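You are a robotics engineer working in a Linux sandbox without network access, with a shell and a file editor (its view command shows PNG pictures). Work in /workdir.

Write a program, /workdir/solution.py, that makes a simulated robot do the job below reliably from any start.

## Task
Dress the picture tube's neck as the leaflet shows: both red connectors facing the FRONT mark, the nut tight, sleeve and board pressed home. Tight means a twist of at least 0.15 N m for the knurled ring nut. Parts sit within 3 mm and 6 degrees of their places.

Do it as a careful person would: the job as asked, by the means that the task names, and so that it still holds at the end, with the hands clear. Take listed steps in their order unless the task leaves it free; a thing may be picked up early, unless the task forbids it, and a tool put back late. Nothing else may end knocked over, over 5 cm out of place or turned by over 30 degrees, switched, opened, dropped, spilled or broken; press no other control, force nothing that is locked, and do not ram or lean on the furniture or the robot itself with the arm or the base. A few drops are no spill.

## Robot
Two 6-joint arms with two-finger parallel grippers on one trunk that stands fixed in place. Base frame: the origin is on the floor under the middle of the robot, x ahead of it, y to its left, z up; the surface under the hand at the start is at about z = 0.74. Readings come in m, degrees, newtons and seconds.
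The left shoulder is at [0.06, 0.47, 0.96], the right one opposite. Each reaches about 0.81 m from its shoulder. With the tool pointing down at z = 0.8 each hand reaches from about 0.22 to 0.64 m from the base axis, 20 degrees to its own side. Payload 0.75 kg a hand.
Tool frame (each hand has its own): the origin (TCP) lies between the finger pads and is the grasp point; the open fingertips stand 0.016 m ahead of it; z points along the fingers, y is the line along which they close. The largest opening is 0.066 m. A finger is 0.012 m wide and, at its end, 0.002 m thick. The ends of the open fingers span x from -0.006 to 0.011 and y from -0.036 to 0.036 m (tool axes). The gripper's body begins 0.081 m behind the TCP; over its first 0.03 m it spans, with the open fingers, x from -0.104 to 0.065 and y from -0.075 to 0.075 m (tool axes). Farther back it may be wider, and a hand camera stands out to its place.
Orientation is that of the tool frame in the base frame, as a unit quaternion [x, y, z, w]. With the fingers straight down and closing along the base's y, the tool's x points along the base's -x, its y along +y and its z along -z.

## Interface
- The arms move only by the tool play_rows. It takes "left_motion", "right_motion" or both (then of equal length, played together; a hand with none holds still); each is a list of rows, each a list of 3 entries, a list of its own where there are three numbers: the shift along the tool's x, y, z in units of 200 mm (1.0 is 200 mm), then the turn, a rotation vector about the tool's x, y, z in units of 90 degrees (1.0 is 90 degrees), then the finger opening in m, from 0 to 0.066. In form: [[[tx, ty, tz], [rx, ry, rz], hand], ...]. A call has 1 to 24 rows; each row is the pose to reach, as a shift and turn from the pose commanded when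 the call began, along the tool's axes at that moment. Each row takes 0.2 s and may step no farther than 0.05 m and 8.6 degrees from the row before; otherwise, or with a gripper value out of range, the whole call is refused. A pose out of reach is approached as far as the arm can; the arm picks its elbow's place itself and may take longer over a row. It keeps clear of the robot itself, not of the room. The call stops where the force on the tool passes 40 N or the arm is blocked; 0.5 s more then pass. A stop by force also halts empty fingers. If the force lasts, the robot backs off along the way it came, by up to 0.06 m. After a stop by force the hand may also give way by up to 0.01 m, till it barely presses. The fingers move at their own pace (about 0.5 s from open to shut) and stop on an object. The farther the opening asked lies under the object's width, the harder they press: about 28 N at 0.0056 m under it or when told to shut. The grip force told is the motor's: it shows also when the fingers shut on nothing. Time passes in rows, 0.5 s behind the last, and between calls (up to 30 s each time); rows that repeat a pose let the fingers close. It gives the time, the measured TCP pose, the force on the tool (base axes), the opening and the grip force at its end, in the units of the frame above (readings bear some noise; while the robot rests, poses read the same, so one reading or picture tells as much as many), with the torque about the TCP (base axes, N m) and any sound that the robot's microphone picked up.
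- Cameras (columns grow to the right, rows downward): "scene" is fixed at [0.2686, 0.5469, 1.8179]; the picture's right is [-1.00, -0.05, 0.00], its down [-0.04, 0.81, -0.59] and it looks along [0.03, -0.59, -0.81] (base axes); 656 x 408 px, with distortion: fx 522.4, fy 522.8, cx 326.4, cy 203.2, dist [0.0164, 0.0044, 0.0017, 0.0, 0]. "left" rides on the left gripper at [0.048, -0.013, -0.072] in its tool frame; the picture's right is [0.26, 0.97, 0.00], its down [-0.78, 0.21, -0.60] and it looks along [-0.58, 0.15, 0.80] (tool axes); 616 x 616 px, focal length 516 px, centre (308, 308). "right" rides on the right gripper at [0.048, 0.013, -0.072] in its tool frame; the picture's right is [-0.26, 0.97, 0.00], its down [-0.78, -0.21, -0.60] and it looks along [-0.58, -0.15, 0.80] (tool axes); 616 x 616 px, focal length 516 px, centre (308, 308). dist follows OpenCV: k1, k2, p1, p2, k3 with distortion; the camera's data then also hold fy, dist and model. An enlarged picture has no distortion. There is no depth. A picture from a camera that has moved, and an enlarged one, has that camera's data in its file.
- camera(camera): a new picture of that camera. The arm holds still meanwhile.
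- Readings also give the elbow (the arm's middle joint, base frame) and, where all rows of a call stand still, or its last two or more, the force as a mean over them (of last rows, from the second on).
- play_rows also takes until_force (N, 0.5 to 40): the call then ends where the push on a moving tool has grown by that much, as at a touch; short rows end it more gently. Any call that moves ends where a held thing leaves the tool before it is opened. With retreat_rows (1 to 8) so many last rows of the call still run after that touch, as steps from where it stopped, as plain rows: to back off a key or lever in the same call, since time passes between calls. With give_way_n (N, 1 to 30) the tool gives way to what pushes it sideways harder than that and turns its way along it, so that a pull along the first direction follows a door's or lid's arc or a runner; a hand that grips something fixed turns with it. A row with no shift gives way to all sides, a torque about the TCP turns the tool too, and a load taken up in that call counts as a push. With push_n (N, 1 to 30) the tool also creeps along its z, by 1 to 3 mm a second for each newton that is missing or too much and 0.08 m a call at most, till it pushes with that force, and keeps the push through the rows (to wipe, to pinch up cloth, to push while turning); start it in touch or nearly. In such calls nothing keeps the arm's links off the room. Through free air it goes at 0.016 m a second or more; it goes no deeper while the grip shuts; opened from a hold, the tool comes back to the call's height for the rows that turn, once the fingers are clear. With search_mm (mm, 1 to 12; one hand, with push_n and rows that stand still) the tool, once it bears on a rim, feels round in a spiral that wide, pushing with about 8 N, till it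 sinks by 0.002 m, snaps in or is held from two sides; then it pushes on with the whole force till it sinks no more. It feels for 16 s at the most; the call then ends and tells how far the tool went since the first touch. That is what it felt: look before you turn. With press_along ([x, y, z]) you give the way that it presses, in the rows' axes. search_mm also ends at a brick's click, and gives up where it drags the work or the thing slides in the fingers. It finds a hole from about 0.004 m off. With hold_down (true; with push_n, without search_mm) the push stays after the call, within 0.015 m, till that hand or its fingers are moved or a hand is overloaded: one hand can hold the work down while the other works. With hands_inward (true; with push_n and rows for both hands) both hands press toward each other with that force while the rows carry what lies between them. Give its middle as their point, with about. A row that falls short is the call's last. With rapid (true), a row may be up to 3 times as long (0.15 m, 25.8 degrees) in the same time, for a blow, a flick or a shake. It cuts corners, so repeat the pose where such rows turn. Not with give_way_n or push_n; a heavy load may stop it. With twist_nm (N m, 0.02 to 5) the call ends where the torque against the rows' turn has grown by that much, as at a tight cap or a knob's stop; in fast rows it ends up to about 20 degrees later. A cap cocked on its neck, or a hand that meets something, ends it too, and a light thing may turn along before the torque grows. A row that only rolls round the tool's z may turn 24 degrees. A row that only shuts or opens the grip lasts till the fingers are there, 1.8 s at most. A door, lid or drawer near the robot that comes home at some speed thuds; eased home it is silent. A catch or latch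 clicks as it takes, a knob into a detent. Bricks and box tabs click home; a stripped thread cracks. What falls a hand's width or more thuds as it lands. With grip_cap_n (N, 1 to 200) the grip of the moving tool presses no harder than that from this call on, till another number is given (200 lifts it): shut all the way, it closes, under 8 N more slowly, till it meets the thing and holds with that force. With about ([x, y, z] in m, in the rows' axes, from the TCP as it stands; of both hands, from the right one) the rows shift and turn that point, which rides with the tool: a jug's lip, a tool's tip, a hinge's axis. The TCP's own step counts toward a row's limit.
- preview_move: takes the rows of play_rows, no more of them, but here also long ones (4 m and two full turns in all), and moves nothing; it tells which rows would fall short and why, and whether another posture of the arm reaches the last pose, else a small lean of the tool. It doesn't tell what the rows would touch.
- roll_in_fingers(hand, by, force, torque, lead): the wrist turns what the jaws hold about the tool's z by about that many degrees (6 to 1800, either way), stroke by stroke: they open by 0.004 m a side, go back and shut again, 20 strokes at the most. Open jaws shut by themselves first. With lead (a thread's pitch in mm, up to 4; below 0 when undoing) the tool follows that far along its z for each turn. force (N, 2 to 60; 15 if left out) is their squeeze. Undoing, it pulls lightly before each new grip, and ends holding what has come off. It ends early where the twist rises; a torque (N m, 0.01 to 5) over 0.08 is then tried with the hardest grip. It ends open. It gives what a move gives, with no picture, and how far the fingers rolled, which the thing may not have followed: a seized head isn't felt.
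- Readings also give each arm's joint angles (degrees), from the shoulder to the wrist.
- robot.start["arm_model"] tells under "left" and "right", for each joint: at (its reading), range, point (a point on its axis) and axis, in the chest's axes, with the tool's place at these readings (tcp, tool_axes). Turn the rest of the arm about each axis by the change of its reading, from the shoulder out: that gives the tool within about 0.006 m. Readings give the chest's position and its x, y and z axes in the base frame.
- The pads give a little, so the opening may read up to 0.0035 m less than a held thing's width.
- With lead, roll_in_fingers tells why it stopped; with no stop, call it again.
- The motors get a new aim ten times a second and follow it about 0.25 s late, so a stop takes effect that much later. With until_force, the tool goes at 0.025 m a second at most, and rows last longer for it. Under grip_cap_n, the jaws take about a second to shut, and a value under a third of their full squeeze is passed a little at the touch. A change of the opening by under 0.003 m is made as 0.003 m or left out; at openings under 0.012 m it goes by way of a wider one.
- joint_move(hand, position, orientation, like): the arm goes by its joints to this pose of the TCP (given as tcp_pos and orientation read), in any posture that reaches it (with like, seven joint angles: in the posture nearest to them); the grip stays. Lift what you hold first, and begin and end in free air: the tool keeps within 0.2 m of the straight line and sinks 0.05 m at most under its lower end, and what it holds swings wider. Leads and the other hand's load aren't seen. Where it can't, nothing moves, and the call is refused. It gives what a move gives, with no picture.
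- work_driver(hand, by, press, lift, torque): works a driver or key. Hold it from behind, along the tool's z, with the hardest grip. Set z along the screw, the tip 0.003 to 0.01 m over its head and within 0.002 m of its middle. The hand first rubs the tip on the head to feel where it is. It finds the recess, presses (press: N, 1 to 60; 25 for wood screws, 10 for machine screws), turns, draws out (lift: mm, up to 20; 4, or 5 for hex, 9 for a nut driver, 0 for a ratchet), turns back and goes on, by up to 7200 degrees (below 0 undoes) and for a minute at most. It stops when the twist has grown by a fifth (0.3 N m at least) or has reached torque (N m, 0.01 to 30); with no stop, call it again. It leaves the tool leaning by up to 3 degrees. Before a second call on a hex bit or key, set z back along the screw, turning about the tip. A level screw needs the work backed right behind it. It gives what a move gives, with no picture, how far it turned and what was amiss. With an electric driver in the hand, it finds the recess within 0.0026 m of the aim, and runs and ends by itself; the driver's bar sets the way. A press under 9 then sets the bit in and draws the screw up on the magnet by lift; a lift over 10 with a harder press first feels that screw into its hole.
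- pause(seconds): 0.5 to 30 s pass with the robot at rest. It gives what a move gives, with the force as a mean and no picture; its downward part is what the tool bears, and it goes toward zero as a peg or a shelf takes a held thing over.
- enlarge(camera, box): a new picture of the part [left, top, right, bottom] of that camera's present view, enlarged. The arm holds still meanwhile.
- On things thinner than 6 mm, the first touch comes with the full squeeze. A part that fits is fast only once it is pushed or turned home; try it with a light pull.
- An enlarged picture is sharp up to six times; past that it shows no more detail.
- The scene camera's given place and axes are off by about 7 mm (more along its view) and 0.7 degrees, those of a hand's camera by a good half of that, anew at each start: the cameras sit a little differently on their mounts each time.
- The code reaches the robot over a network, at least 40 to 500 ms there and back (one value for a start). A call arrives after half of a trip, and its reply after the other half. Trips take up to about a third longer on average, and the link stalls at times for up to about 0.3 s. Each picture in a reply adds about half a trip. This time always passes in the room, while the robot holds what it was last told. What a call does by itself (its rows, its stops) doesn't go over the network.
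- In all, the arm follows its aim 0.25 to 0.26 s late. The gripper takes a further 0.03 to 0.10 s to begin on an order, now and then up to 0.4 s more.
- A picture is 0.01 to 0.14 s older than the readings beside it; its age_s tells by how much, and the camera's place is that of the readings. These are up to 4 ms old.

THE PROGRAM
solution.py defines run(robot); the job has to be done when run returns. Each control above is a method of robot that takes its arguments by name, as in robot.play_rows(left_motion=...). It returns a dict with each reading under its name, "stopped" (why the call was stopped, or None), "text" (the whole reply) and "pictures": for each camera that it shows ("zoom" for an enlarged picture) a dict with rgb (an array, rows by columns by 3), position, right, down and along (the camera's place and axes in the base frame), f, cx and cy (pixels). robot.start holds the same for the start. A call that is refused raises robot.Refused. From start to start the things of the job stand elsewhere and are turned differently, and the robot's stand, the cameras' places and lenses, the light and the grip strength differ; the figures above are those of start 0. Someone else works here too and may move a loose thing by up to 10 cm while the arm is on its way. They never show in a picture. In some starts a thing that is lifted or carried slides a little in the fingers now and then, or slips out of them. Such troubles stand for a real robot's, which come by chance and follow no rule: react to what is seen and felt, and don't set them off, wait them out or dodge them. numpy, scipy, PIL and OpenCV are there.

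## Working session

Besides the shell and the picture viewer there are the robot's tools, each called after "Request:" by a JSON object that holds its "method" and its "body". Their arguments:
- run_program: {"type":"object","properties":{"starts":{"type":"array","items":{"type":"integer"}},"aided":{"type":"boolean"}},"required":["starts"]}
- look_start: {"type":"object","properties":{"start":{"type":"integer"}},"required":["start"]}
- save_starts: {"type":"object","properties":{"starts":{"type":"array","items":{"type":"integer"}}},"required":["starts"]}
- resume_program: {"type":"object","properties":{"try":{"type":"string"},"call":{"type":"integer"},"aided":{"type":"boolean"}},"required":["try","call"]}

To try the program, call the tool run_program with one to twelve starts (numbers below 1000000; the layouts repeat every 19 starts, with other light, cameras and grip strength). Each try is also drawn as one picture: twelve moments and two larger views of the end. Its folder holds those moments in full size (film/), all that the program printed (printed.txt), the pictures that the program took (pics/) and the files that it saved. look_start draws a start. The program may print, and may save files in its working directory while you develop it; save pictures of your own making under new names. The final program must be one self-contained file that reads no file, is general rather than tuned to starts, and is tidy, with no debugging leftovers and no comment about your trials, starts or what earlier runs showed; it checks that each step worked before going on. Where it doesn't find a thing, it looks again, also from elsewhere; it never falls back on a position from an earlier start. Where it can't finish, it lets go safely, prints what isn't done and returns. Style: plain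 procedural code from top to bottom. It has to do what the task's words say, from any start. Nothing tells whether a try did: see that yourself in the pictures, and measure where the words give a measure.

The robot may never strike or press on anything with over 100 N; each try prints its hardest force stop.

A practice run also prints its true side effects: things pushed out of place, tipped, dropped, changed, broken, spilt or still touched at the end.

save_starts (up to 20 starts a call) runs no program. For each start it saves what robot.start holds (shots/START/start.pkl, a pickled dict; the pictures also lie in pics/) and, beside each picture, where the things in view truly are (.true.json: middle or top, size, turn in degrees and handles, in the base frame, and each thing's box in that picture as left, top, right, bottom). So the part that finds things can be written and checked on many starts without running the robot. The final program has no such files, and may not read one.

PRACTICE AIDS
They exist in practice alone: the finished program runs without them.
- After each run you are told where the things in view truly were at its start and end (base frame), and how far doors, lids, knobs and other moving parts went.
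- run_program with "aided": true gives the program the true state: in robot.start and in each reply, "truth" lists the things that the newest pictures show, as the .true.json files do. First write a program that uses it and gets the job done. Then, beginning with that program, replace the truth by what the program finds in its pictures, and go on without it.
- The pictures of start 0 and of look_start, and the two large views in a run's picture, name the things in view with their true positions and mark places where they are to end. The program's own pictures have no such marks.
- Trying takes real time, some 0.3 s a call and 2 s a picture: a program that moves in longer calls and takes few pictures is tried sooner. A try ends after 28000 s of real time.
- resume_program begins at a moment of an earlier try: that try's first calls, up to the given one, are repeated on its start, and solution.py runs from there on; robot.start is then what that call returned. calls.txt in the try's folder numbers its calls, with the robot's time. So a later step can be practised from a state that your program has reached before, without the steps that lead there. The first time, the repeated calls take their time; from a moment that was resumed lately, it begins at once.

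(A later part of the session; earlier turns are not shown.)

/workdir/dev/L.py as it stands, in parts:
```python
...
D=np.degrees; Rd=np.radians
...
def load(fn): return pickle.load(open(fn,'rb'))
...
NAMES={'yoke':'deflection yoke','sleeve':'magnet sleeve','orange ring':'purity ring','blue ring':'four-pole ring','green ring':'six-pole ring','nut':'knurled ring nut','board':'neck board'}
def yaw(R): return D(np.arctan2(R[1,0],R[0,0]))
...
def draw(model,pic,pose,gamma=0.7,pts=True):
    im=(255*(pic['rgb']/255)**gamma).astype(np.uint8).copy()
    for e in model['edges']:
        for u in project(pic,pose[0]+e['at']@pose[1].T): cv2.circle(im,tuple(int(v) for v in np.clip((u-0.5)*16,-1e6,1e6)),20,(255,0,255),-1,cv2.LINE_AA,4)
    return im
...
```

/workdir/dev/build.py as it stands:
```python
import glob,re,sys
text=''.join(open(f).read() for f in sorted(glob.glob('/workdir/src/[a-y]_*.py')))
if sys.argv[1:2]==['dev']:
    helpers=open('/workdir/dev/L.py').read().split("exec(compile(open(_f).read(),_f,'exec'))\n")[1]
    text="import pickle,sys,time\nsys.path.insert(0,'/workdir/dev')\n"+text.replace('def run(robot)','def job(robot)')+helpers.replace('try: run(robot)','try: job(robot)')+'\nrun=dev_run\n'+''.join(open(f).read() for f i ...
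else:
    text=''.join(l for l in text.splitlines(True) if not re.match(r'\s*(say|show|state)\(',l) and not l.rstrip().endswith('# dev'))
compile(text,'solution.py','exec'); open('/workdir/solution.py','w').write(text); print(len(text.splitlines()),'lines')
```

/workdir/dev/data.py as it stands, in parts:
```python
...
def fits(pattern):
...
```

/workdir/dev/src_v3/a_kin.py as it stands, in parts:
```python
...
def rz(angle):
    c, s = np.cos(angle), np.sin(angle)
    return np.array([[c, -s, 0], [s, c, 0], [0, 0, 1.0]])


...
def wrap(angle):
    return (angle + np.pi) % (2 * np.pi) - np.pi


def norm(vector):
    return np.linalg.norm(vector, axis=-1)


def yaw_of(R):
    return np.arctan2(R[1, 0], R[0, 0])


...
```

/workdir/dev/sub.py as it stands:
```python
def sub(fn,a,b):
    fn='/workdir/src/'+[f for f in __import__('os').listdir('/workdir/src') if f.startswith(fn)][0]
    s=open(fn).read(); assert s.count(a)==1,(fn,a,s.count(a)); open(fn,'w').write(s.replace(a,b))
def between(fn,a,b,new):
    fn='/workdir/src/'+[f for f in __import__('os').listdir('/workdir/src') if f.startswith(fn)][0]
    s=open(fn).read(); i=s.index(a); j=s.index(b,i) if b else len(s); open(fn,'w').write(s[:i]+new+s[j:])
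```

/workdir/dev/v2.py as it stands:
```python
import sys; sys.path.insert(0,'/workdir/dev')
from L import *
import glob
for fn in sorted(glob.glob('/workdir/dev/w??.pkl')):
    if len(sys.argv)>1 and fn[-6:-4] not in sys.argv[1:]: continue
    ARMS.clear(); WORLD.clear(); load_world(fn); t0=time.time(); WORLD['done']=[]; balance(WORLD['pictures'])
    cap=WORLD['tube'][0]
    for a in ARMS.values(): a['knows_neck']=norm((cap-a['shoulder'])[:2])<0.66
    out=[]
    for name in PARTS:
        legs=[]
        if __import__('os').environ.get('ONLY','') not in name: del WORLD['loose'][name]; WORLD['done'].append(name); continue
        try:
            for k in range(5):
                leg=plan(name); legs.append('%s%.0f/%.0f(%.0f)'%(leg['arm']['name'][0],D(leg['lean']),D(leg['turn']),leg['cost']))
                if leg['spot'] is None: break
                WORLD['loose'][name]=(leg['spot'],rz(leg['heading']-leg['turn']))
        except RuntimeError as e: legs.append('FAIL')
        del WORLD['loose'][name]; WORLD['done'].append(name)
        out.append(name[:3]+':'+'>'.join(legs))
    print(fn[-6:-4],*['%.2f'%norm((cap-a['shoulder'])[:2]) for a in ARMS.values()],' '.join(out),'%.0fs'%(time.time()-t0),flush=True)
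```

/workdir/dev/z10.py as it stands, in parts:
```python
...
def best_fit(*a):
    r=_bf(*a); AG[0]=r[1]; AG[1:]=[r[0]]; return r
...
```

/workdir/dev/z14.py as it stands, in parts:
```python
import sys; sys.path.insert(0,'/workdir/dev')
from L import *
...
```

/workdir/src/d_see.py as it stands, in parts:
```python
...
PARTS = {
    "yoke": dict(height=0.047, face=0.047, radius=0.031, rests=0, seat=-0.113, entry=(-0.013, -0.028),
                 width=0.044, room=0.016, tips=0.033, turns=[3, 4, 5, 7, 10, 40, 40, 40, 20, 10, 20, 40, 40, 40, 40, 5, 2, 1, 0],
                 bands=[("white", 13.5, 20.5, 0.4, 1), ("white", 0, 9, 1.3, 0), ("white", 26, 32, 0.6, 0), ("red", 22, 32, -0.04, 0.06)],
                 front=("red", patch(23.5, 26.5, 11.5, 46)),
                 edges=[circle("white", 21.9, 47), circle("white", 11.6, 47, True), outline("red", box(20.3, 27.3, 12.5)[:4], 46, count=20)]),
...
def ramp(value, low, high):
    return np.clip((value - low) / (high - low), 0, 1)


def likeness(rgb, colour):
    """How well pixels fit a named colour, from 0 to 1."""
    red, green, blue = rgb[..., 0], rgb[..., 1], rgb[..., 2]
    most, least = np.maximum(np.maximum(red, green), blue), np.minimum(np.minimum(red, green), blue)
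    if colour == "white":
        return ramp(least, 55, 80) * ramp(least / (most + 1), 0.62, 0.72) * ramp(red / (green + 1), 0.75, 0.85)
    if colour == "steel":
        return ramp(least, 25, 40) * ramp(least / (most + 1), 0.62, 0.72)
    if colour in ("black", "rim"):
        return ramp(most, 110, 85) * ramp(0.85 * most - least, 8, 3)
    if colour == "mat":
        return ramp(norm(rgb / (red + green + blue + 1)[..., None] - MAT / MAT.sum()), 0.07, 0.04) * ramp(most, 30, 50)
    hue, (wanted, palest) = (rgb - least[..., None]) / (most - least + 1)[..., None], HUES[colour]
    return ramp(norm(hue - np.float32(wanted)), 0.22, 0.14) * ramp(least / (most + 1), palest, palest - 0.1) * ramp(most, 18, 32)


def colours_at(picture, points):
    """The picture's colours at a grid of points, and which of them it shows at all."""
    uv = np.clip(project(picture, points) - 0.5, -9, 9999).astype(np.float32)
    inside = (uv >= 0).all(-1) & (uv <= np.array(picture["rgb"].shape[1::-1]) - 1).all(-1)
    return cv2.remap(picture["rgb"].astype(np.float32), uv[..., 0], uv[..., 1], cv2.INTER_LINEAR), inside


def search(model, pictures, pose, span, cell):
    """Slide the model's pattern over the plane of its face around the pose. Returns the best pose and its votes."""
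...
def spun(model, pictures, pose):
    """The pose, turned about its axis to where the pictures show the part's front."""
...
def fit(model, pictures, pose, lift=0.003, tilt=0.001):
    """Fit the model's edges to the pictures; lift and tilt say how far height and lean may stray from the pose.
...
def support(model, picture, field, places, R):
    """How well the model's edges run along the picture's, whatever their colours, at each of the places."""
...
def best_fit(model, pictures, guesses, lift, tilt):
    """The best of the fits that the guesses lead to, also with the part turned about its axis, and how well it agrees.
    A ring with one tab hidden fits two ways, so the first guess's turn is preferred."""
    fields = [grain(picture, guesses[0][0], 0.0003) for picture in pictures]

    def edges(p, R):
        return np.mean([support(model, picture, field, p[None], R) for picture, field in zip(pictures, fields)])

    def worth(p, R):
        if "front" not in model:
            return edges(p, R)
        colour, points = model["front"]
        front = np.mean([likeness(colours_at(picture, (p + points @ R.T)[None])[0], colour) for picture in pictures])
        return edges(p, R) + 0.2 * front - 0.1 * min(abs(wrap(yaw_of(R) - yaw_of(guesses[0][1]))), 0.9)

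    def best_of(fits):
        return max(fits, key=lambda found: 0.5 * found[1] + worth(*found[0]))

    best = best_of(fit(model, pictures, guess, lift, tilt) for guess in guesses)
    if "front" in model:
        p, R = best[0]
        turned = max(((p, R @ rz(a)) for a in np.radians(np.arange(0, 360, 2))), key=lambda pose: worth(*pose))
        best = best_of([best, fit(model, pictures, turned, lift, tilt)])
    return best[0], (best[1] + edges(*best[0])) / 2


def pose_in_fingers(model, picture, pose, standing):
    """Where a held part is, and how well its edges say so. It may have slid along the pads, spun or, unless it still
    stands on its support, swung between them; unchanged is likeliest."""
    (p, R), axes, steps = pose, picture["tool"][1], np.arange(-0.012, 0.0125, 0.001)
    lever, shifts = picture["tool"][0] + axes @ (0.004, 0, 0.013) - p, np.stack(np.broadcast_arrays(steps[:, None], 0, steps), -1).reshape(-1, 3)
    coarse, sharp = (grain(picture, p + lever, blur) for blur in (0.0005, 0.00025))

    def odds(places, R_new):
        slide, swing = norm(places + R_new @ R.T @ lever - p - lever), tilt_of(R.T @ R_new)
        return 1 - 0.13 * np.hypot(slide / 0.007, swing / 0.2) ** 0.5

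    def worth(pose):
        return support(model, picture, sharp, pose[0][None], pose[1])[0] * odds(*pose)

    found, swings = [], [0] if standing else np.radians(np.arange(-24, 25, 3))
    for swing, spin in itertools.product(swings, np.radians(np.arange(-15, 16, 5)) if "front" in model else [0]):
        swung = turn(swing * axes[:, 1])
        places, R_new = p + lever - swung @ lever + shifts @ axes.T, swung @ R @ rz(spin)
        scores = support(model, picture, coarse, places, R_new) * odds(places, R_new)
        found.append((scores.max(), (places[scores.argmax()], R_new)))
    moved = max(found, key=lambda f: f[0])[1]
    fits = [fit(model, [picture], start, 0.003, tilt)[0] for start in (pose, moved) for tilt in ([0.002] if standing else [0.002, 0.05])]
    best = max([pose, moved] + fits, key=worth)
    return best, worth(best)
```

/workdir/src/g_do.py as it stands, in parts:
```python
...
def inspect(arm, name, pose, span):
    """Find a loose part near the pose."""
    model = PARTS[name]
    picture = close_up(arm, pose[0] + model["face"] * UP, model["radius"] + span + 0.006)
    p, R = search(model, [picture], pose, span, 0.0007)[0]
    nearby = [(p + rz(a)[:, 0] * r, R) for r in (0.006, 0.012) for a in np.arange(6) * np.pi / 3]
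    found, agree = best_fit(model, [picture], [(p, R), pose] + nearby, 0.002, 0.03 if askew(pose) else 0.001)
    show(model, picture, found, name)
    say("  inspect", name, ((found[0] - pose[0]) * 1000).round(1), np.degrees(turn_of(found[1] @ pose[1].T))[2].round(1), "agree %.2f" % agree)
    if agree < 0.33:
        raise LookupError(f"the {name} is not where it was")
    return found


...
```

```bash
cd /workdir && cat > /tmp/e1.py <<'E'
import sys; sys.path.insert(0,'/workdir/dev')
from sub import *
sub('d','''def likeness(rgb, colour):
    """How well pixels fit a named colour, from 0 to 1."""''','''def likeness(rgb, colour, glare=0):
    """How well pixels fit a named colour, from 0 to 1. With glare, a hue may be that much paler."""''')
sub('d','ramp(least / (most + 1), palest, palest - 0.1)','ramp(least / (most + 1) - glare, palest, palest - 0.1)')
sub('d','(p + points @ R.T)[None])[0], colour) for','(p + points @ R.T)[None])[0], colour, 0.12) for')
E
python3 /tmp/e1.py; python3 dev/z14.py | grep -v '^\['; cat > dev/z16.py <<'E'
import sys; sys.path.insert(0,'/workdir/dev')
from L import *
import glob
rng=np.random.default_rng(int(sys.argv[1])); out={}
files=sorted(glob.glob('runs/03[248]_start*/fits.pkl'))[int(sys.argv[1])::2]
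for f in files:
    F=load(f); seen=set()
    for i,(n,p,pose) in enumerate(F):
        if p.get('by')!='inspect' or n in seen or not p.get('truth'): continue
        t=[x for x in p['truth'] if x['name']==NAMES[n]]
        if not t: continue
        t=t[0]; model=PARTS[n]
        if norm(np.array(t['centre'][:2])-pose[0][:2])>0.015 or t['tilt']>5: continue
        seen.add(n)
        d=rng.normal(size=3)*[0.003,0.003,0.0007]; a=rng.choice([0.1,0.1,3])*rng.uniform(-1,1)
        g=(pose[0]+d,rz(a)@pose[1])
        q,R=search(model,[p],g,0.018,0.0007)[0]
        nearby=[(q+rz(b)[:,0]*r,R) for r in (0.006,0.012) for b in np.arange(6)*np.pi/3]
        found,agree=best_fit(model,[p],[(q,R),g]+nearby,0.002,0.001)
        ye=D(wrap(yaw_of(found[1])-yaw_of(pose[1]))) if 'front' in model else 0
        yt=D(wrap(2*(yaw_of(found[1])-Rd(t['yaw']-90)))/2) if 'front' in model else 0
        e=norm((found[0]-pose[0])[:2])*1000
        out.setdefault(n,[]).append((e,ye,yt,agree))
        if e>1.5 or abs(ye)>3 or agree<0.4: print(f[5:16],i,n,'e %.1f ye %.1f yt %.1f a %.0f agree %.2f'%(e,ye,yt,D(a),agree),flush=True)
for n,v in out.items():
    v=np.array(v); print(n,len(v),'med',np.median(v,0).round(2),'sd',v.std(0).round(2),'min',v.min(0).round(2))
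E
(python3 dev/z16.py 0 > /tmp/o0 2>&1 & python3 dev/z16.py 1 > /tmp/o1 2>&1; wait); cat /tmp/o0 /tmp/o1
```

```text
038_start42 36 orange ring {'name': 'purity ring', 'centre': [0.454, -0.01, 0.908], 'size': [0.044, 0.051, 0.004], 'yaw': -86.0, 'tilt': 22, 'foot_top_z': [0.894, 0.922]} first -176.0341060895805 0.22078984489836256 [0.2489]
038_start54 25 orange ring {'name': 'purity ring', 'centre': [0.354, -0.109, 0.891], 'size': [0.044, 0.051, 0.004], 'yaw': -97.0, 'tilt': 0, 'foot_top_z': [0.889, 0.893]} first -175.60329821167645 0.40526247425200834 [0.3586]
032_start42 44 board e 16.4 ye -143.7 yt 36.3 a -141 agree 0.07
032_start44 43 board e 3.8 ye -92.4 yt 87.5 a -121 agree 0.32
032_start46 42 board e 3.2 ye -91.9 yt 88.5 a -94 agree 0.34
yoke 16 med [0.02 0.   0.02 0.91] sd [0.01 0.29 0.59 0.03] min [ 0.   -1.16 -1.27  0.85]
sleeve 16 med [0.01 0.   0.   0.78] sd [0.02 0.   0.   0.04] min [0.   0.   0.   0.71]
orange ring 16 med [ 0.05 -0.01  0.12  0.74] sd [0.13 1.04 0.84 0.06] min [ 0.   -0.64 -2.05  0.61]
blue ring 14 med [ 0.01  0.01 -0.24  0.75] sd [0.04 0.35 0.45 0.05] min [ 0.   -0.47 -1.14  0.63]
green ring 14 med [0.04 0.   0.03 0.7 ] sd [0.08 0.52 0.57 0.04] min [ 0.   -0.75 -1.67  0.61]
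nut 14 med [0.01 0.   0.   0.95] sd [0.05 0.   0.   0.01] min [0.   0.   0.   0.91]
board 14 med [0.07 0.   0.23 0.69] sd [ 4.25 46.26 31.17  0.22] min [   0.01 -143.67   -1.21    0.07]
032_start45 38 board e 3.2 ye 92.5 yt -87.4 a 105 agree 0.36
032_start49 16 sleeve e 11.3 ye 0.0 yt 0.0 a 4 agree 0.78
034_start26 59 board e 4.4 ye -179.8 yt 0.4 a 168 agree 0.26
034_start56 47 board e 4.6 ye -180.0 yt 0.4 a 143 agree 0.28
yoke 16 med [ 0.02 -0.01  0.24  0.92] sd [0.01 0.03 0.59 0.04] min [ 0.   -0.11 -0.95  0.85]
sleeve 14 med [0.02 0.   0.   0.8 ] sd [2.91 0.   0.   0.03] min [0.   0.   0.   0.73]
orange ring 13 med [0.05 0.02 0.16 0.71] sd [0.11 0.6  0.89 0.05] min [ 0.   -0.4  -2.04  0.6 ]
blue ring 11 med [ 0.02  0.01 -0.2   0.72] sd [0.03 0.57 0.62 0.04] min [ 0.   -0.91 -1.67  0.64]
green ring 10 med [0.02 0.02 0.05 0.71] sd [0.07 0.74 0.44 0.03] min [ 0.01 -0.43 -0.65  0.68]
nut 10 med [0.01 0.   0.   0.95] sd [0.02 0.   0.   0.01] min [0.   0.   0.   0.92]
board 9 med [ 0.05 -0.    0.37  0.77] sd [ 1.89 85.22 27.55  0.23] min [   0.01 -179.99  -87.41    0.26]
```

```bash
cd /workdir && cat > /tmp/e1.py <<'E'
import sys; sys.path.insert(0,'/workdir/dev')
from sub import *
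sub('d','''        best = best_of([best, fit(model, pictures, turned, lift, tilt)])
''','''        best = best_of([best] + [fit(model, pictures, guess, lift, tilt) for guess in (turned, spun(model, pictures, (p, R)))])
''')
sub('g','if agree < 0.33:','if agree < 0.4:')
E
python3 /tmp/e1.py; cat >> dev/z14.py <<'E'
A=Rd(np.arange(-20,21,2))
print(np.round([likeness(colours_at(p,(pp+model['front'][1]@(R@rz(a)).T)[None])[0],'orange',0.12).mean() for a in A],2))
for a in (-14,-12,-10,-8,0):
    f=fit(model,[p],(pp,R@rz(Rd(a))),0.003,0.03); print(a,yaw(f[0][1]),f[1],support(model,p,field,f[0][0][None],f[0][1]),(f[0][0]-cap)*1000)
    ims.append(draw(model,p,f[0]))
cv2.imwrite('pics/a.png',np.hstack(ims[-4:-2])[...,::-1])
E
python3 dev/z14.py
```

```text
038_start42 36 orange ring {'name': 'purity ring', 'centre': [0.454, -0.01, 0.908], 'size': [0.044, 0.051, 0.004], 'yaw': -86.0, 'tilt': 22, 'foot_top_z': [0.894, 0.922]} first -176.0341060895805 0.22078984489836256 [0.2489]
[0.25 0.23 0.24 0.24 0.23 0.25 0.23 0.24 0.24 0.23 0.25 0.23 0.24 0.24 0.23 0.25 0.23 0.24 0.24 0.23 0.25]
[0. 0. 0. 0. 0. 0. 0. 0. 0. 0. 0. 0. 0. 0. 0. 0. 0. 0. 0. 0. 0.]
038_start54 25 orange ring {'name': 'purity ring', 'centre': [0.354, -0.109, 0.891], 'size': [0.044, 0.051, 0.004], 'yaw': -97.0, 'tilt': 0, 'foot_top_z': [0.889, 0.893]} first -175.60329821167645 0.40526247425200834 [0.3586]
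[0.3  0.33 0.35 0.35 0.36 0.33 0.3  0.3  0.29 0.32 0.36 0.37 0.37 0.36 0.32 0.28 0.28 0.27 0.26 0.26 0.28]
[0.04 0.06 0.08 0.12 0.16 0.14 0.21 0.21 0.18 0.17 0.15 0.12 0.06 0.02 0.   0.   0.   0.   0.   0.   0.  ]
[0.12 0.21 0.26 0.36 0.45 0.44 0.41 0.39 0.31 0.26 0.17 0.13 0.06 0.02 0.   0.   0.   0.   0.   0.   0.  ]
-14 173.38579605638787 0.3480392156862745 [0.3548] [ -0.3102   0.0091 -56.9401]
-12 173.40965841954983 0.3431372549019608 [0.3548] [ -0.2898   0.0047 -56.8998]
-10 173.3886385612238 0.3480392156862745 [0.3548] [ -0.3064   0.0111 -56.9349]
-8 176.48109138039177 0.39215686274509803 [0.2976] [ -0.1804  -0.0476 -56.6999]
0 -175.5658040939353 0.4215686274509804 [0.359] [ -0.1762  -0.0385 -56.7098]
```

```bash
cd /workdir && cat > /tmp/e1.py <<'E'
import sys; sys.path.insert(0,'/workdir/dev')
from sub import *
between('d','''    def best_of(fits):''','def pose_in_fingers','''    pose, agree = max((fit(model, pictures, guess, lift, tilt) for guess in guesses), key=lambda f: 0.5 * f[1] + worth(*f[0]))
    if "front" in model:
        turned = max(((pose[0], pose[1] @ rz(a)) for a in np.radians(np.arange(0, 360, 2))), key=lambda other: worth(*other))
        fits = [fit(model, pictures, guess, lift, tilt) for guess in (turned, spun(model, pictures, pose))]
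        pose, agree = max([(pose, agree)] + fits, key=lambda f: worth(*f[0]))
    return pose, (agree + edges(*pose)) / 2


''')
E
python3 /tmp/e1.py; (python3 dev/z16.py 0 > /tmp/o0 2>&1 & python3 dev/z16.py 1 > /tmp/o1 2>&1; wait); cat /tmp/o0 /tmp/o1; (python3 dev/z10.py 0 > /tmp/o0 2>&1 & python3 dev/z10.py 1 > /tmp/o1 2>&1; wait); cat /tmp/o0 /tmp/o1 | grep -v absent
```

```text
032_start42 44 board e 16.4 ye -143.7 yt 36.3 a -141 agree 0.07
yoke 16 med [ 0.02 -0.01  0.02  0.91] sd [0.01 0.29 0.59 0.03] min [ 0.   -1.16 -1.27  0.85]
sleeve 16 med [0.01 0.   0.   0.78] sd [0.02 0.   0.   0.04] min [0.   0.   0.   0.71]
orange ring 16 med [ 0.06 -0.    0.12  0.74] sd [0.12 1.1  0.68 0.06] min [ 0.   -0.64 -2.04  0.61]
blue ring 14 med [ 0.01  0.01 -0.24  0.75] sd [0.04 0.35 0.45 0.05] min [ 0.   -0.47 -1.14  0.63]
green ring 14 med [0.04 0.   0.03 0.7 ] sd [0.08 0.52 0.56 0.04] min [ 0.   -0.75 -1.64  0.61]
nut 14 med [0.01 0.   0.   0.95] sd [0.05 0.   0.   0.01] min [0.   0.   0.   0.91]
board 14 med [0.05 0.01 0.23 0.71] sd [ 4.21 37.01  9.35  0.19] min [   0.01 -143.67   -1.21    0.07]
032_start49 16 sleeve e 11.3 ye 0.0 yt 0.0 a 4 agree 0.78
yoke 16 med [ 0.02 -0.01  0.24  0.92] sd [0.01 0.03 0.6  0.04] min [ 0.   -0.11 -0.97  0.85]
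sleeve 14 med [0.02 0.   0.   0.8 ] sd [2.91 0.   0.   0.03] min [0.   0.   0.   0.73]
orange ring 13 med [0.04 0.03 0.32 0.71] sd [0.09 0.79 0.8  0.05] min [ 0.   -0.4  -2.04  0.6 ]
blue ring 11 med [ 0.02  0.01 -0.2   0.72] sd [0.03 0.57 0.62 0.04] min [ 0.   -0.91 -1.66  0.64]
green ring 10 med [0.02 0.02 0.05 0.71] sd [0.07 0.74 0.44 0.03] min [ 0.01 -0.43 -0.65  0.68]
nut 10 med [0.01 0.   0.   0.95] sd [0.02 0.   0.   0.01] min [0.   0.   0.   0.92]
board 9 med [ 0.03 -0.    0.35  0.78] sd [0.23 0.18 0.34 0.03] min [ 0.   -0.38 -0.62  0.71]
032_start51 37 green ring -89.0 0 yaw err -3.0 z err 1.9 tilt err 1.1
MISSED 038_start42 36 orange ring 0.22 1.0
038_start52 25 orange ring -88.0 0 yaw err -2.3 z err 0.5 tilt err 1.1
yoke 21 mean [-0.46  1.79  0.61] sd [0.86 0.41 0.36] min [-1.86  1.1   0.04]
yoke agree 21 mean [0.62 0.62 0.62] sd [0.06 0.06 0.06] min [0.48 0.48 0.48]
orange ring 20 mean [0.07 1.03 0.45] sd [0.69 0.36 0.32] min [-2.25  0.53  0.14]
orange ring agree 20 mean [0.47 0.47 0.47] sd [0.03 0.03 0.03] min [0.37 0.37 0.37]
green ring 18 mean [-0.23  0.97  0.52] sd [0.84 0.44 0.33] min [-3.02  0.42  0.12]
green ring agree 18 mean [0.52 0.52 0.52] sd [0.04 0.04 0.04] min [0.44 0.44 0.44]
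nut 24 mean [0.   0.35 0.28] sd [0.   0.36 0.16] min [ 0.   -0.2   0.05]
nut agree 24 mean [0.68 0.68 0.68] sd [0.07 0.07 0.07] min [0.59 0.59 0.59]
sleeve 9 mean [0.   1.47 1.25] sd [0.   0.41 0.79] min [0.   0.68 0.22]
sleeve agree 9 mean [0.44 0.44 0.44] sd [0.04 0.04 0.04] min [0.37 0.37 0.37]
blue ring 6 mean [-0.15  0.77  0.45] sd [0.49 0.29 0.25] min [-0.84  0.5   0.15]
blue ring agree 6 mean [0.52 0.52 0.52] sd [0.04 0.04 0.04] min [0.44 0.44 0.44]
board 5 mean [0.09 0.83 0.91] sd [0.35 0.46 0.18] min [-0.29 -0.    0.73]
board agree 5 mean [0.62 0.62 0.62] sd [0.09 0.09 0.09] min [0.46 0.46 0.46]
175.07870388031006
032_start42 54 board -91.0 0 yaw err -3.4 z err 0.5 tilt err 0.5
032_start45 48 board -134.0 0 yaw err 2.2 z err 3.8 tilt err 1.4
034_start56 21 orange ring -89.0 15 yaw err -2.2 z err 1.1 tilt err 1.8
038_start52 68 board -90.0 0 yaw err -0.2 z err -1.7 tilt err 1.8
sleeve 20 mean [0.   1.48 1.23] sd [0.   0.37 0.89] min [0.   0.76 0.18]
sleeve agree 20 mean [0.43 0.43 0.43] sd [0.05 0.05 0.05] min [0.34 0.34 0.34]
blue ring 19 mean [0.07 0.71 0.71] sd [0.43 0.47 0.42] min [-1.11 -0.12  0.17]
blue ring agree 19 mean [0.53 0.53 0.53] sd [0.03 0.03 0.03] min [0.47 0.47 0.47]
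nut 23 mean [0.   0.52 0.25] sd [0.   0.52 0.13] min [ 0.   -0.42  0.06]
nut agree 23 mean [0.69 0.69 0.69] sd [0.03 0.03 0.03] min [0.64 0.64 0.64]
board 16 mean [0.42 1.32 0.93] sd [1.28 1.21 0.39] min [-3.39 -1.69  0.46]
board agree 16 mean [0.64 0.64 0.64] sd [0.11 0.11 0.11] min [0.4 0.4 0.4]
yoke 10 mean [-0.35  1.92  0.54] sd [0.81 0.26 0.39] min [-1.21  1.61  0.14]
yoke agree 10 mean [0.59 0.59 0.59] sd [0.08 0.08 0.08] min [0.39 0.39 0.39]
orange ring 8 mean [-0.47  1.09  0.71] sd [0.93 0.27 0.6 ] min [-2.21  0.52  0.14]
orange ring agree 8 mean [0.5 0.5 0.5] sd [0.05 0.05 0.05] min [0.44 0.44 0.44]
green ring 6 mean [-0.04  0.77  0.49] sd [0.45 0.31 0.34] min [-0.93  0.41  0.14]
green ring agree 6 mean [0.51 0.51 0.51] sd [0.03 0.03 0.03] min [0.46 0.46 0.46]
159.2684497833252
```

```bash
cd /workdir && ls dev/w??.pkl | tr '\n' ' '; (python3 dev/v2.py 19 20 21 22 23 24 25 26 27 > /tmp/o0 2>&1 & python3 dev/v2.py 28 29 30 31 32 33 34 35 36 37 > /tmp/o1 2>&1; wait); cat /tmp/o0 /tmp/o1; python3 dev/build.py dev
```

```text
dev/w19.pkl dev/w20.pkl dev/w21.pkl dev/w22.pkl dev/w23.pkl dev/w24.pkl dev/w26.pkl dev/w27.pkl dev/w28.pkl dev/w29.pkl dev/w30.pkl dev/w31.pkl dev/w32.pkl dev/w33.pkl dev/w34.pkl dev/w35.pkl dev/w36.pkl 19 0.39 0.75 yok:r28/270(36) sle:r0/190(6) ora:r0/180(0) blu:r0/160(2) gre:r0/170(2) nut:r0/260(7) boa:r0/0(0) 6s
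20 0.53 0.63 yok:l28/150(37) sle:l28/260(22) ora:r0/200(4) blu:r0/180(2) gre:r0/190(4) nut:r0/250(1) boa:l0/180(58)>r0/180(5) 19s
21 0.47 0.72 yok:r7/0(16) sle:r21/50(21) ora:r0/180(0) blu:r0/180(0) gre:r0/180(0) nut:r0/20(1) boa:r0/0(6) 5s
22 0.54 0.63 yok:l35/90(45) sle:l28/290(22) ora:r0/180(2) blu:r0/180(2) gre:r0/180(2) nut:r0/270(7) boa:r28/180(40) 20s
23 0.61 0.62 yok:l21/270(82)>l35/160(26) sle:l28/280(20) ora:r21/190(36) blu:r21/200(21) gre:r21/190(25) nut:r21/320(16) boa:l0/0(61)>l35/180(31) 35s
24 0.43 0.70 yok:r7/180(12) sle:r0/110(3) ora:r0/180(0) blu:r0/180(0) gre:r0/180(0) nut:r7/240(8) boa:r0/180(7) 5s
26 0.44 0.74 yok:r0/180(4) sle:r28/40(26) ora:r-10/180(35)>r0/180(0) blu:r0/180(8) gre:r7/350(12) nut:r7/190(12) boa:r35/0(31) 17s
27 0.47 0.72 yok:r21/90(31) sle:l-20/120(44)>r0/110(6) ora:r0/180(0) blu:r0/180(0) gre:r0/180(0) nut:r0/10(5) boa:r0/0(1) 23s
28 0.46 0.72 yok:r0/270(16) sle:l-10/100(47)>r0/110(6) ora:r0/180(0) blu:r0/330(14) gre:r0/180(0) nut:r7/180(6) boa:r0/180(6) 22s
29 0.50 0.61 yok:r0/160(9) sle:l28/300(22) ora:r0/180(1) blu:r0/180(0) gre:r0/180(0) nut:r7/190(5) boa:r0/180(24) 5s
30 0.61 0.70 yok:l7/270(79)>r28/200(22) sle:l-20/100(54)>r21/80(16) ora:r21/200(21) blu:r21/180(23) gre:r21/210(27) nut:r21/90(15) boa:l0/180(61)>r28/180(22) 52s
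31 0.56 0.56 yok:r21/150(62)>r14/200(12) sle:l14/250(10) ora:r0/180(8) blu:r14/190(11) gre:r0/180(8) nut:r14/90(13) boa:l0/0(62)>l14/180(15) 29s
32 0.47 0.65 yok:r21/90(32) sle:l35/230(25) ora:r0/180(0) blu:r0/180(0) gre:r0/180(0) nut:r0/40(3) boa:r0/0(6) 5s
33 0.53 0.63 yok:r0/180(12) sle:l28/280(21) ora:r0/180(2) blu:r0/180(2) gre:r0/180(2) nut:r7/200(5) boa:l0/180(51)>r21/180(21) 20s
34 0.47 0.65 yok:l35/90(40) sle:r21/50(21) ora:r0/180(0) blu:r0/180(0) gre:r0/180(0) nut:r7/190(9) boa:r0/180(20) 5s
35 0.47 0.65 yok:r21/270(31) sle:l35/260(24) ora:r0/180(0) blu:r0/160(2) gre:r0/180(0) nut:r14/170(10) boa:l0/180(37)>r0/180(7) 16s
36 0.43 0.69 yok:r0/180(6) sle:r7/90(11) ora:r0/180(0) blu:r0/180(0) gre:r0/180(0) nut:r7/170(6) boa:r0/0(11) 6s
1572 lines
```

Request:
{"method": "run_program", "body": {"starts": [23,49,56,57,58,59,60,62,63,64,65,66], "aided": true}}

```text
start 23: the program ran to its end; ended at 1256 s after 745 calls; force stops 0; side effects: none; picture: runs/040_start23/film.png
truly, at the start (base frame, m): deflection yoke middle [0.581, 0.093, 0.763], turned 124.0 degrees; purity ring middle [0.503, -0.33, 0.76], turned -95.0 degrees; four-pole ring middle [0.549, -0.205, 0.76], turned -130.0 degrees; six-pole ring middle [0.526, -0.268, 0.76], turned -105.0 degrees; magnet sleeve middle [0.482, 0.218, 0.756], turned -32.0 degrees; knurled ring nut middle [0.3, -0.16, 0.745], turned -156.0 degrees; neck board middle [0.291, 0.196, 0.754], turned -118.0 degrees
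truly, at the end (base frame, m): deflection yoke middle [0.458, -0.01, 0.856], turned -78.0 degrees; purity ring middle [0.454, -0.01, 0.891], turned -94.0 degrees; four-pole ring middle [0.455, -0.008, 0.895], turned -129.0 degrees; six-pole ring middle [0.46, -0.007, 0.899], turned 156.0 degrees; magnet sleeve middle [0.458, -0.01, 0.896], turned 0.0 degrees; knurled ring nut middle [0.458, -0.01, 0.907], turned -75.0 degrees; neck board middle [0.458, -0.01, 0.949], turned -90.0 degrees

start 49: the program ran to its end; ended at 2331 s after 1229 calls; force stops 0; side effects: none; picture: runs/040_start49/film.png
truly, at the start (base frame, m): deflection yoke middle [0.505, 0.081, 0.763], turned 83.0 degrees; purity ring middle [0.551, -0.428, 0.76], turned -69.0 degrees; four-pole ring middle [0.538, -0.294, 0.76], turned -104.0 degrees; six-pole ring middle [0.544, -0.361, 0.76], turned -79.0 degrees; magnet sleeve middle [0.545, 0.245, 0.756], turned -61.0 degrees; knurled ring nut middle [0.523, -0.206, 0.745], turned 29.0 degrees; neck board middle [0.366, 0.072, 0.754], turned -131.0 degrees
truly, at the end (base frame, m): deflection yoke middle [0.509, -0.059, 0.856], turned -90.0 degrees; purity ring middle [0.505, -0.06, 0.891], turned -91.0 degrees; four-pole ring middle [0.505, -0.06, 0.895], turned -89.0 degrees; six-pole ring middle [0.505, -0.06, 0.899], turned -89.0 degrees; magnet sleeve middle [0.508, -0.06, 0.896], turned -54.0 degrees; knurled ring nut middle [0.508, -0.06, 0.907], turned -31.0 degrees; neck board middle [0.398, -0.067, 0.754], turned 7.0 degrees

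start 56: the program ran to its end; ended at 1053 s after 755 calls; force stops 1, the hardest at 40 N; side effects: none; picture: runs/040_start56/film.png
truly, at the start (base frame, m): deflection yoke middle [0.336, 0.135, 0.763], turned 151.0 degrees; purity ring middle [0.46, -0.357, 0.76], turned -73.0 degrees; four-pole ring middle [0.455, -0.223, 0.76], turned -108.0 degrees; six-pole ring middle [0.457, -0.291, 0.76], turned -83.0 degrees; magnet sleeve middle [0.513, 0.193, 0.756], turned -89.0 degrees; knurled ring nut middle [0.356, -0.161, 0.745], turned -16.0 degrees; neck board middle [0.356, 0.277, 0.754], turned -104.0 degrees
truly, at the end (base frame, m): deflection yoke middle [0.409, -0.011, 0.856], turned -89.0 degrees; purity ring middle [0.405, -0.009, 0.891], turned -106.0 degrees; four-pole ring middle [0.405, -0.011, 0.895], turned -91.0 degrees; six-pole ring middle [0.405, -0.01, 0.899], turned -89.0 degrees; magnet sleeve middle [0.408, -0.01, 0.896], turned -90.0 degrees; knurled ring nut middle [0.408, -0.01, 0.907], turned -88.0 degrees; neck board middle [0.408, -0.01, 0.949], turned -91.0 degrees; peg board middle [0.462, -0.291, 0.752], turned -87.0 degrees

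start 57: the program ran to its end; ended at 918 s after 633 calls; force stops 0; side effects: none; picture: runs/040_start57/film.png
truly, at the start (base frame, m): deflection yoke middle [0.312, 0.154, 0.763], turned -116.0 degrees; purity ring middle [0.368, -0.575, 0.76], turned -85.0 degrees; four-pole ring middle [0.39, -0.443, 0.76], turned -120.0 degrees; six-pole ring middle [0.379, -0.51, 0.76], turned -95.0 degrees; magnet sleeve middle [0.344, 0.028, 0.756], turned -104.0 degrees; knurled ring nut middle [0.333, -0.36, 0.745], turned 159.0 degrees; neck board middle [0.298, -0.062, 0.754], turned -143.0 degrees
truly, at the end (base frame, m): deflection yoke middle [0.358, -0.209, 0.856], turned -92.0 degrees; purity ring middle [0.354, -0.21, 0.891], turned -90.0 degrees; four-pole ring middle [0.355, -0.21, 0.895], turned -90.0 degrees; six-pole ring middle [0.354, -0.21, 0.899], turned -90.0 degrees; magnet sleeve middle [0.358, -0.21, 0.896], turned -104.0 degrees; knurled ring nut middle [0.358, -0.21, 0.907], turned 144.0 degrees; neck board middle [0.358, -0.21, 0.949], turned -90.0 degrees; peg board middle [0.382, -0.51, 0.752], turned -100.0 degrees

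start 58: the program ran to its end; ended at 1310 s after 835 calls; force stops 0; side effects: none; picture: runs/040_start58/film.png
truly, at the start (base frame, m): deflection yoke middle [0.529, 0.116, 0.763], turned -81.0 degrees; purity ring middle [0.447, -0.392, 0.76], turned -73.0 degrees; four-pole ring middle [0.443, -0.258, 0.76], turned -108.0 degrees; six-pole ring middle [0.445, -0.326, 0.76], turned -83.0 degrees; magnet sleeve middle [0.405, 0.221, 0.756], turned -120.0 degrees; knurled ring nut middle [0.317, -0.192, 0.745], turned 37.0 degrees; neck board middle [0.36, 0.118, 0.754], turned -157.0 degrees
truly, at the end (base frame, m): deflection yoke middle [0.408, -0.061, 0.856], turned -91.0 degrees; six-pole ring middle [0.404, -0.06, 0.899], turned -90.0 degrees; magnet sleeve middle [0.408, -0.06, 0.896], turned -77.0 degrees; knurled ring nut middle [0.408, -0.06, 0.907], turned 20.0 degrees; neck board middle [0.408, -0.06, 0.949], turned -90.0 degrees; peg board middle [0.449, -0.325, 0.752], turned -88.0 degrees

start 59: the program ran to its end; ended at 785 s after 539 calls; force stops 0; side effects: none; picture: runs/040_start59/film.png
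truly, at the start (base frame, m): deflection yoke middle [0.529, -0.083, 0.763], turned 114.0 degrees; purity ring middle [0.542, -0.504, 0.76], turned -51.0 degrees; four-pole ring middle [0.487, -0.381, 0.76], turned -86.0 degrees; six-pole ring middle [0.514, -0.443, 0.76], turned -61.0 degrees; magnet sleeve middle [0.441, 0.066, 0.756], turned -76.0 degrees; knurled ring nut middle [0.383, -0.359, 0.745], turned -124.0 degrees; neck board middle [0.355, 0.025, 0.754], turned -116.0 degrees
truly, at the end (base frame, m): deflection yoke middle [0.408, -0.159, 0.856], turned -90.0 degrees; purity ring middle [0.405, -0.16, 0.891], turned -90.0 degrees; four-pole ring middle [0.405, -0.16, 0.895], turned -91.0 degrees; six-pole ring middle [0.404, -0.16, 0.899], turned -91.0 degrees; magnet sleeve middle [0.408, -0.16, 0.896], turned -71.0 degrees; knurled ring nut middle [0.408, -0.16, 0.907], turned -140.0 degrees; neck board middle [0.408, -0.16, 0.949], turned -90.0 degrees; peg board middle [0.519, -0.441, 0.752], turned -66.0 degrees

start 60: the program ran to its end; ended at 931 s after 622 calls; force stops 0; side effects: none; picture: runs/040_start60/film.png
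truly, at the start (base frame, m): deflection yoke middle [0.427, 0.082, 0.763], turned -113.0 degrees; purity ring middle [0.489, -0.356, 0.76], turned -70.0 degrees; four-pole ring middle [0.477, -0.223, 0.76], turned -105.0 degrees; six-pole ring middle [0.483, -0.29, 0.76], turned -80.0 degrees; magnet sleeve middle [0.548, 0.209, 0.756], turned -115.0 degrees; knurled ring nut middle [0.394, -0.204, 0.745], turned 6.0 degrees; neck board middle [0.259, 0.155, 0.754], turned 12.0 degrees
truly, at the end (base frame, m): deflection yoke middle [0.408, -0.061, 0.856], turned -88.0 degrees; purity ring middle [0.405, -0.06, 0.891], turned -90.0 degrees; four-pole ring middle [0.405, -0.06, 0.895], turned -90.0 degrees; six-pole ring middle [0.405, -0.06, 0.899], turned -90.0 degrees; magnet sleeve middle [0.408, -0.06, 0.896], turned -105.0 degrees; knurled ring nut middle [0.408, -0.06, 0.907], turned -42.0 degrees; neck board middle [0.408, -0.06, 0.949], turned -90.0 degrees

start 62: the program ran to its end; ended at 797 s after 568 calls; force stops 0; side effects: none; picture: runs/040_start62/film.png
truly, at the start (base frame, m): deflection yoke middle [0.478, -0.036, 0.763], turned -50.0 degrees; purity ring middle [0.442, -0.496, 0.76], turned -92.0 degrees; four-pole ring middle [0.482, -0.368, 0.76], turned -127.0 degrees; six-pole ring middle [0.462, -0.432, 0.76], turned -102.0 degrees; magnet sleeve middle [0.295, -0.016, 0.756], turned -78.0 degrees; knurled ring nut middle [0.288, -0.362, 0.745], turned -26.0 degrees; neck board middle [0.294, 0.068, 0.754], turned -141.0 degrees; peg board middle [0.465, -0.433, 0.752], turned -107.0 degrees
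truly, at the end (base frame, m): deflection yoke middle [0.359, -0.159, 0.856], turned -89.0 degrees; purity ring middle [0.354, -0.16, 0.891], turned -90.0 degrees; four-pole ring middle [0.355, -0.16, 0.895], turned -90.0 degrees; six-pole ring middle [0.355, -0.16, 0.899], turned -90.0 degrees; magnet sleeve middle [0.358, -0.16, 0.896], turned -80.0 degrees; knurled ring nut middle [0.358, -0.16, 0.907], turned -28.0 degrees; neck board middle [0.358, -0.16, 0.949], turned -89.0 degrees; peg board middle [0.467, -0.433, 0.752], turned -107.0 degrees

start 63: the program ran to its end; ended at 1167 s after 721 calls; force stops 0; side effects: none; picture: runs/040_start63/film.png
truly, at the start (base frame, m): deflection yoke middle [0.623, 0.373, 0.763], turned 158.0 degrees; purity ring middle [0.569, -0.315, 0.76], turned -73.0 degrees; four-pole ring middle [0.564, -0.181, 0.76], turned -108.0 degrees; six-pole ring middle [0.566, -0.248, 0.76], turned -83.0 degrees; magnet sleeve middle [0.539, 0.119, 0.756], turned -86.0 degrees; knurled ring nut middle [0.438, -0.211, 0.745], turned -77.0 degrees; neck board middle [0.382, 0.114, 0.754], turned -132.0 degrees
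truly, at the end (base frame, m): purity ring middle [0.454, -0.01, 0.891], turned -88.0 degrees; four-pole ring middle [0.454, -0.01, 0.895], turned -89.0 degrees; six-pole ring middle [0.454, -0.01, 0.899], turned -89.0 degrees; magnet sleeve middle [0.458, -0.01, 0.896], turned -36.0 degrees; knurled ring nut middle [0.458, -0.01, 0.907], turned -21.0 degrees; neck board middle [0.458, -0.01, 0.949], turned -90.0 degrees

start 64: the program ran to its end; ended at 1136 s after 666 calls; force stops 0; side effects: none; picture: runs/040_start64/film.png
truly, at the start (base frame, m): deflection yoke middle [0.525, -0.271, 0.763], turned -120.0 degrees; purity ring middle [0.243, -0.494, 0.76], turned -94.0 degrees; four-pole ring middle [0.287, -0.367, 0.76], turned -129.0 degrees; six-pole ring middle [0.265, -0.431, 0.76], turned -104.0 degrees; magnet sleeve middle [0.641, -0.153, 0.756], turned -154.0 degrees; knurled ring nut middle [0.232, -0.221, 0.745], turned 100.0 degrees; neck board middle [0.46, 0.088, 0.754], turned 155.0 degrees; peg board middle [0.268, -0.432, 0.752], turned -109.0 degrees
truly, at the end (base frame, m): deflection yoke middle [0.388, -0.19, 0.856], turned -134.0 degrees; purity ring middle [0.385, -0.187, 0.891], turned -135.0 degrees; four-pole ring middle [0.385, -0.187, 0.895], turned -135.0 degrees; six-pole ring middle [0.385, -0.187, 0.899], turned -136.0 degrees; magnet sleeve middle [0.387, -0.19, 0.896], turned -125.0 degrees; knurled ring nut middle [0.387, -0.19, 0.907], turned 86.0 degrees; neck board middle [0.387, -0.19, 0.949], turned -138.0 degrees; peg board middle [0.269, -0.431, 0.752], turned -109.0 degrees; leaflet middle [0.598, -0.464, 0.873], turned -129.0 degrees

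start 65: the program ran to its end; ended at 1070 s after 671 calls; force stops 0; side effects: none; picture: runs/040_start65/film.png
truly, at the start (base frame, m): deflection yoke middle [0.458, 0.033, 0.763], turned 67.0 degrees; purity ring middle [0.521, -0.446, 0.76], turned -69.0 degrees; four-pole ring middle [0.508, -0.313, 0.76], turned -104.0 degrees; six-pole ring middle [0.515, -0.38, 0.76], turned -79.0 degrees; magnet sleeve middle [0.516, 0.136, 0.756], turned -59.0 degrees; knurled ring nut middle [0.289, -0.265, 0.745], turned -4.0 degrees; neck board middle [0.267, -0.015, 0.754], turned -101.0 degrees
truly, at the end (base frame, m): deflection yoke middle [0.408, -0.159, 0.856], turned -89.0 degrees; purity ring middle [0.405, -0.16, 0.891], turned -90.0 degrees; four-pole ring middle [0.405, -0.161, 0.895], turned -90.0 degrees; six-pole ring middle [0.405, -0.16, 0.899], turned -90.0 degrees; magnet sleeve middle [0.408, -0.16, 0.896], turned -59.0 degrees; knurled ring nut middle [0.408, -0.16, 0.907], turned -17.0 degrees; neck board middle [0.408, -0.16, 0.949], turned -90.0 degrees; peg board middle [0.519, -0.379, 0.752], turned -85.0 degrees

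start 66: the program ran to its end; ended at 983 s after 637 calls; force stops 0; side effects: none; picture: runs/040_start66/film.png
truly, at the start (base frame, m): deflection yoke middle [0.408, -0.02, 0.763], turned -96.0 degrees; purity ring middle [0.419, -0.448, 0.76], turned -77.0 degrees; four-pole ring middle [0.424, -0.314, 0.76], turned -112.0 degrees; six-pole ring middle [0.421, -0.381, 0.76], turned -87.0 degrees; magnet sleeve middle [0.548, 0.138, 0.756], turned 15.0 degrees; neck board middle [0.282, 0.008, 0.754], turned -121.0 degrees; peg board middle [0.425, -0.381, 0.752], turned -92.0 degrees
truly, at the end (base frame, m): deflection yoke middle [0.408, -0.159, 0.856], turned -89.0 degrees; purity ring middle [0.404, -0.16, 0.891], turned -89.0 degrees; four-pole ring middle [0.404, -0.16, 0.895], turned -89.0 degrees; six-pole ring middle [0.404, -0.16, 0.899], turned -90.0 degrees; magnet sleeve middle [0.408, -0.16, 0.896], turned 50.0 degrees; knurled ring nut middle [0.408, -0.16, 0.907], turned -62.0 degrees; neck board middle [0.408, -0.16, 0.949], turned -89.0 degrees; peg board middle [0.427, -0.38, 0.752], turned -92.0 degrees
```

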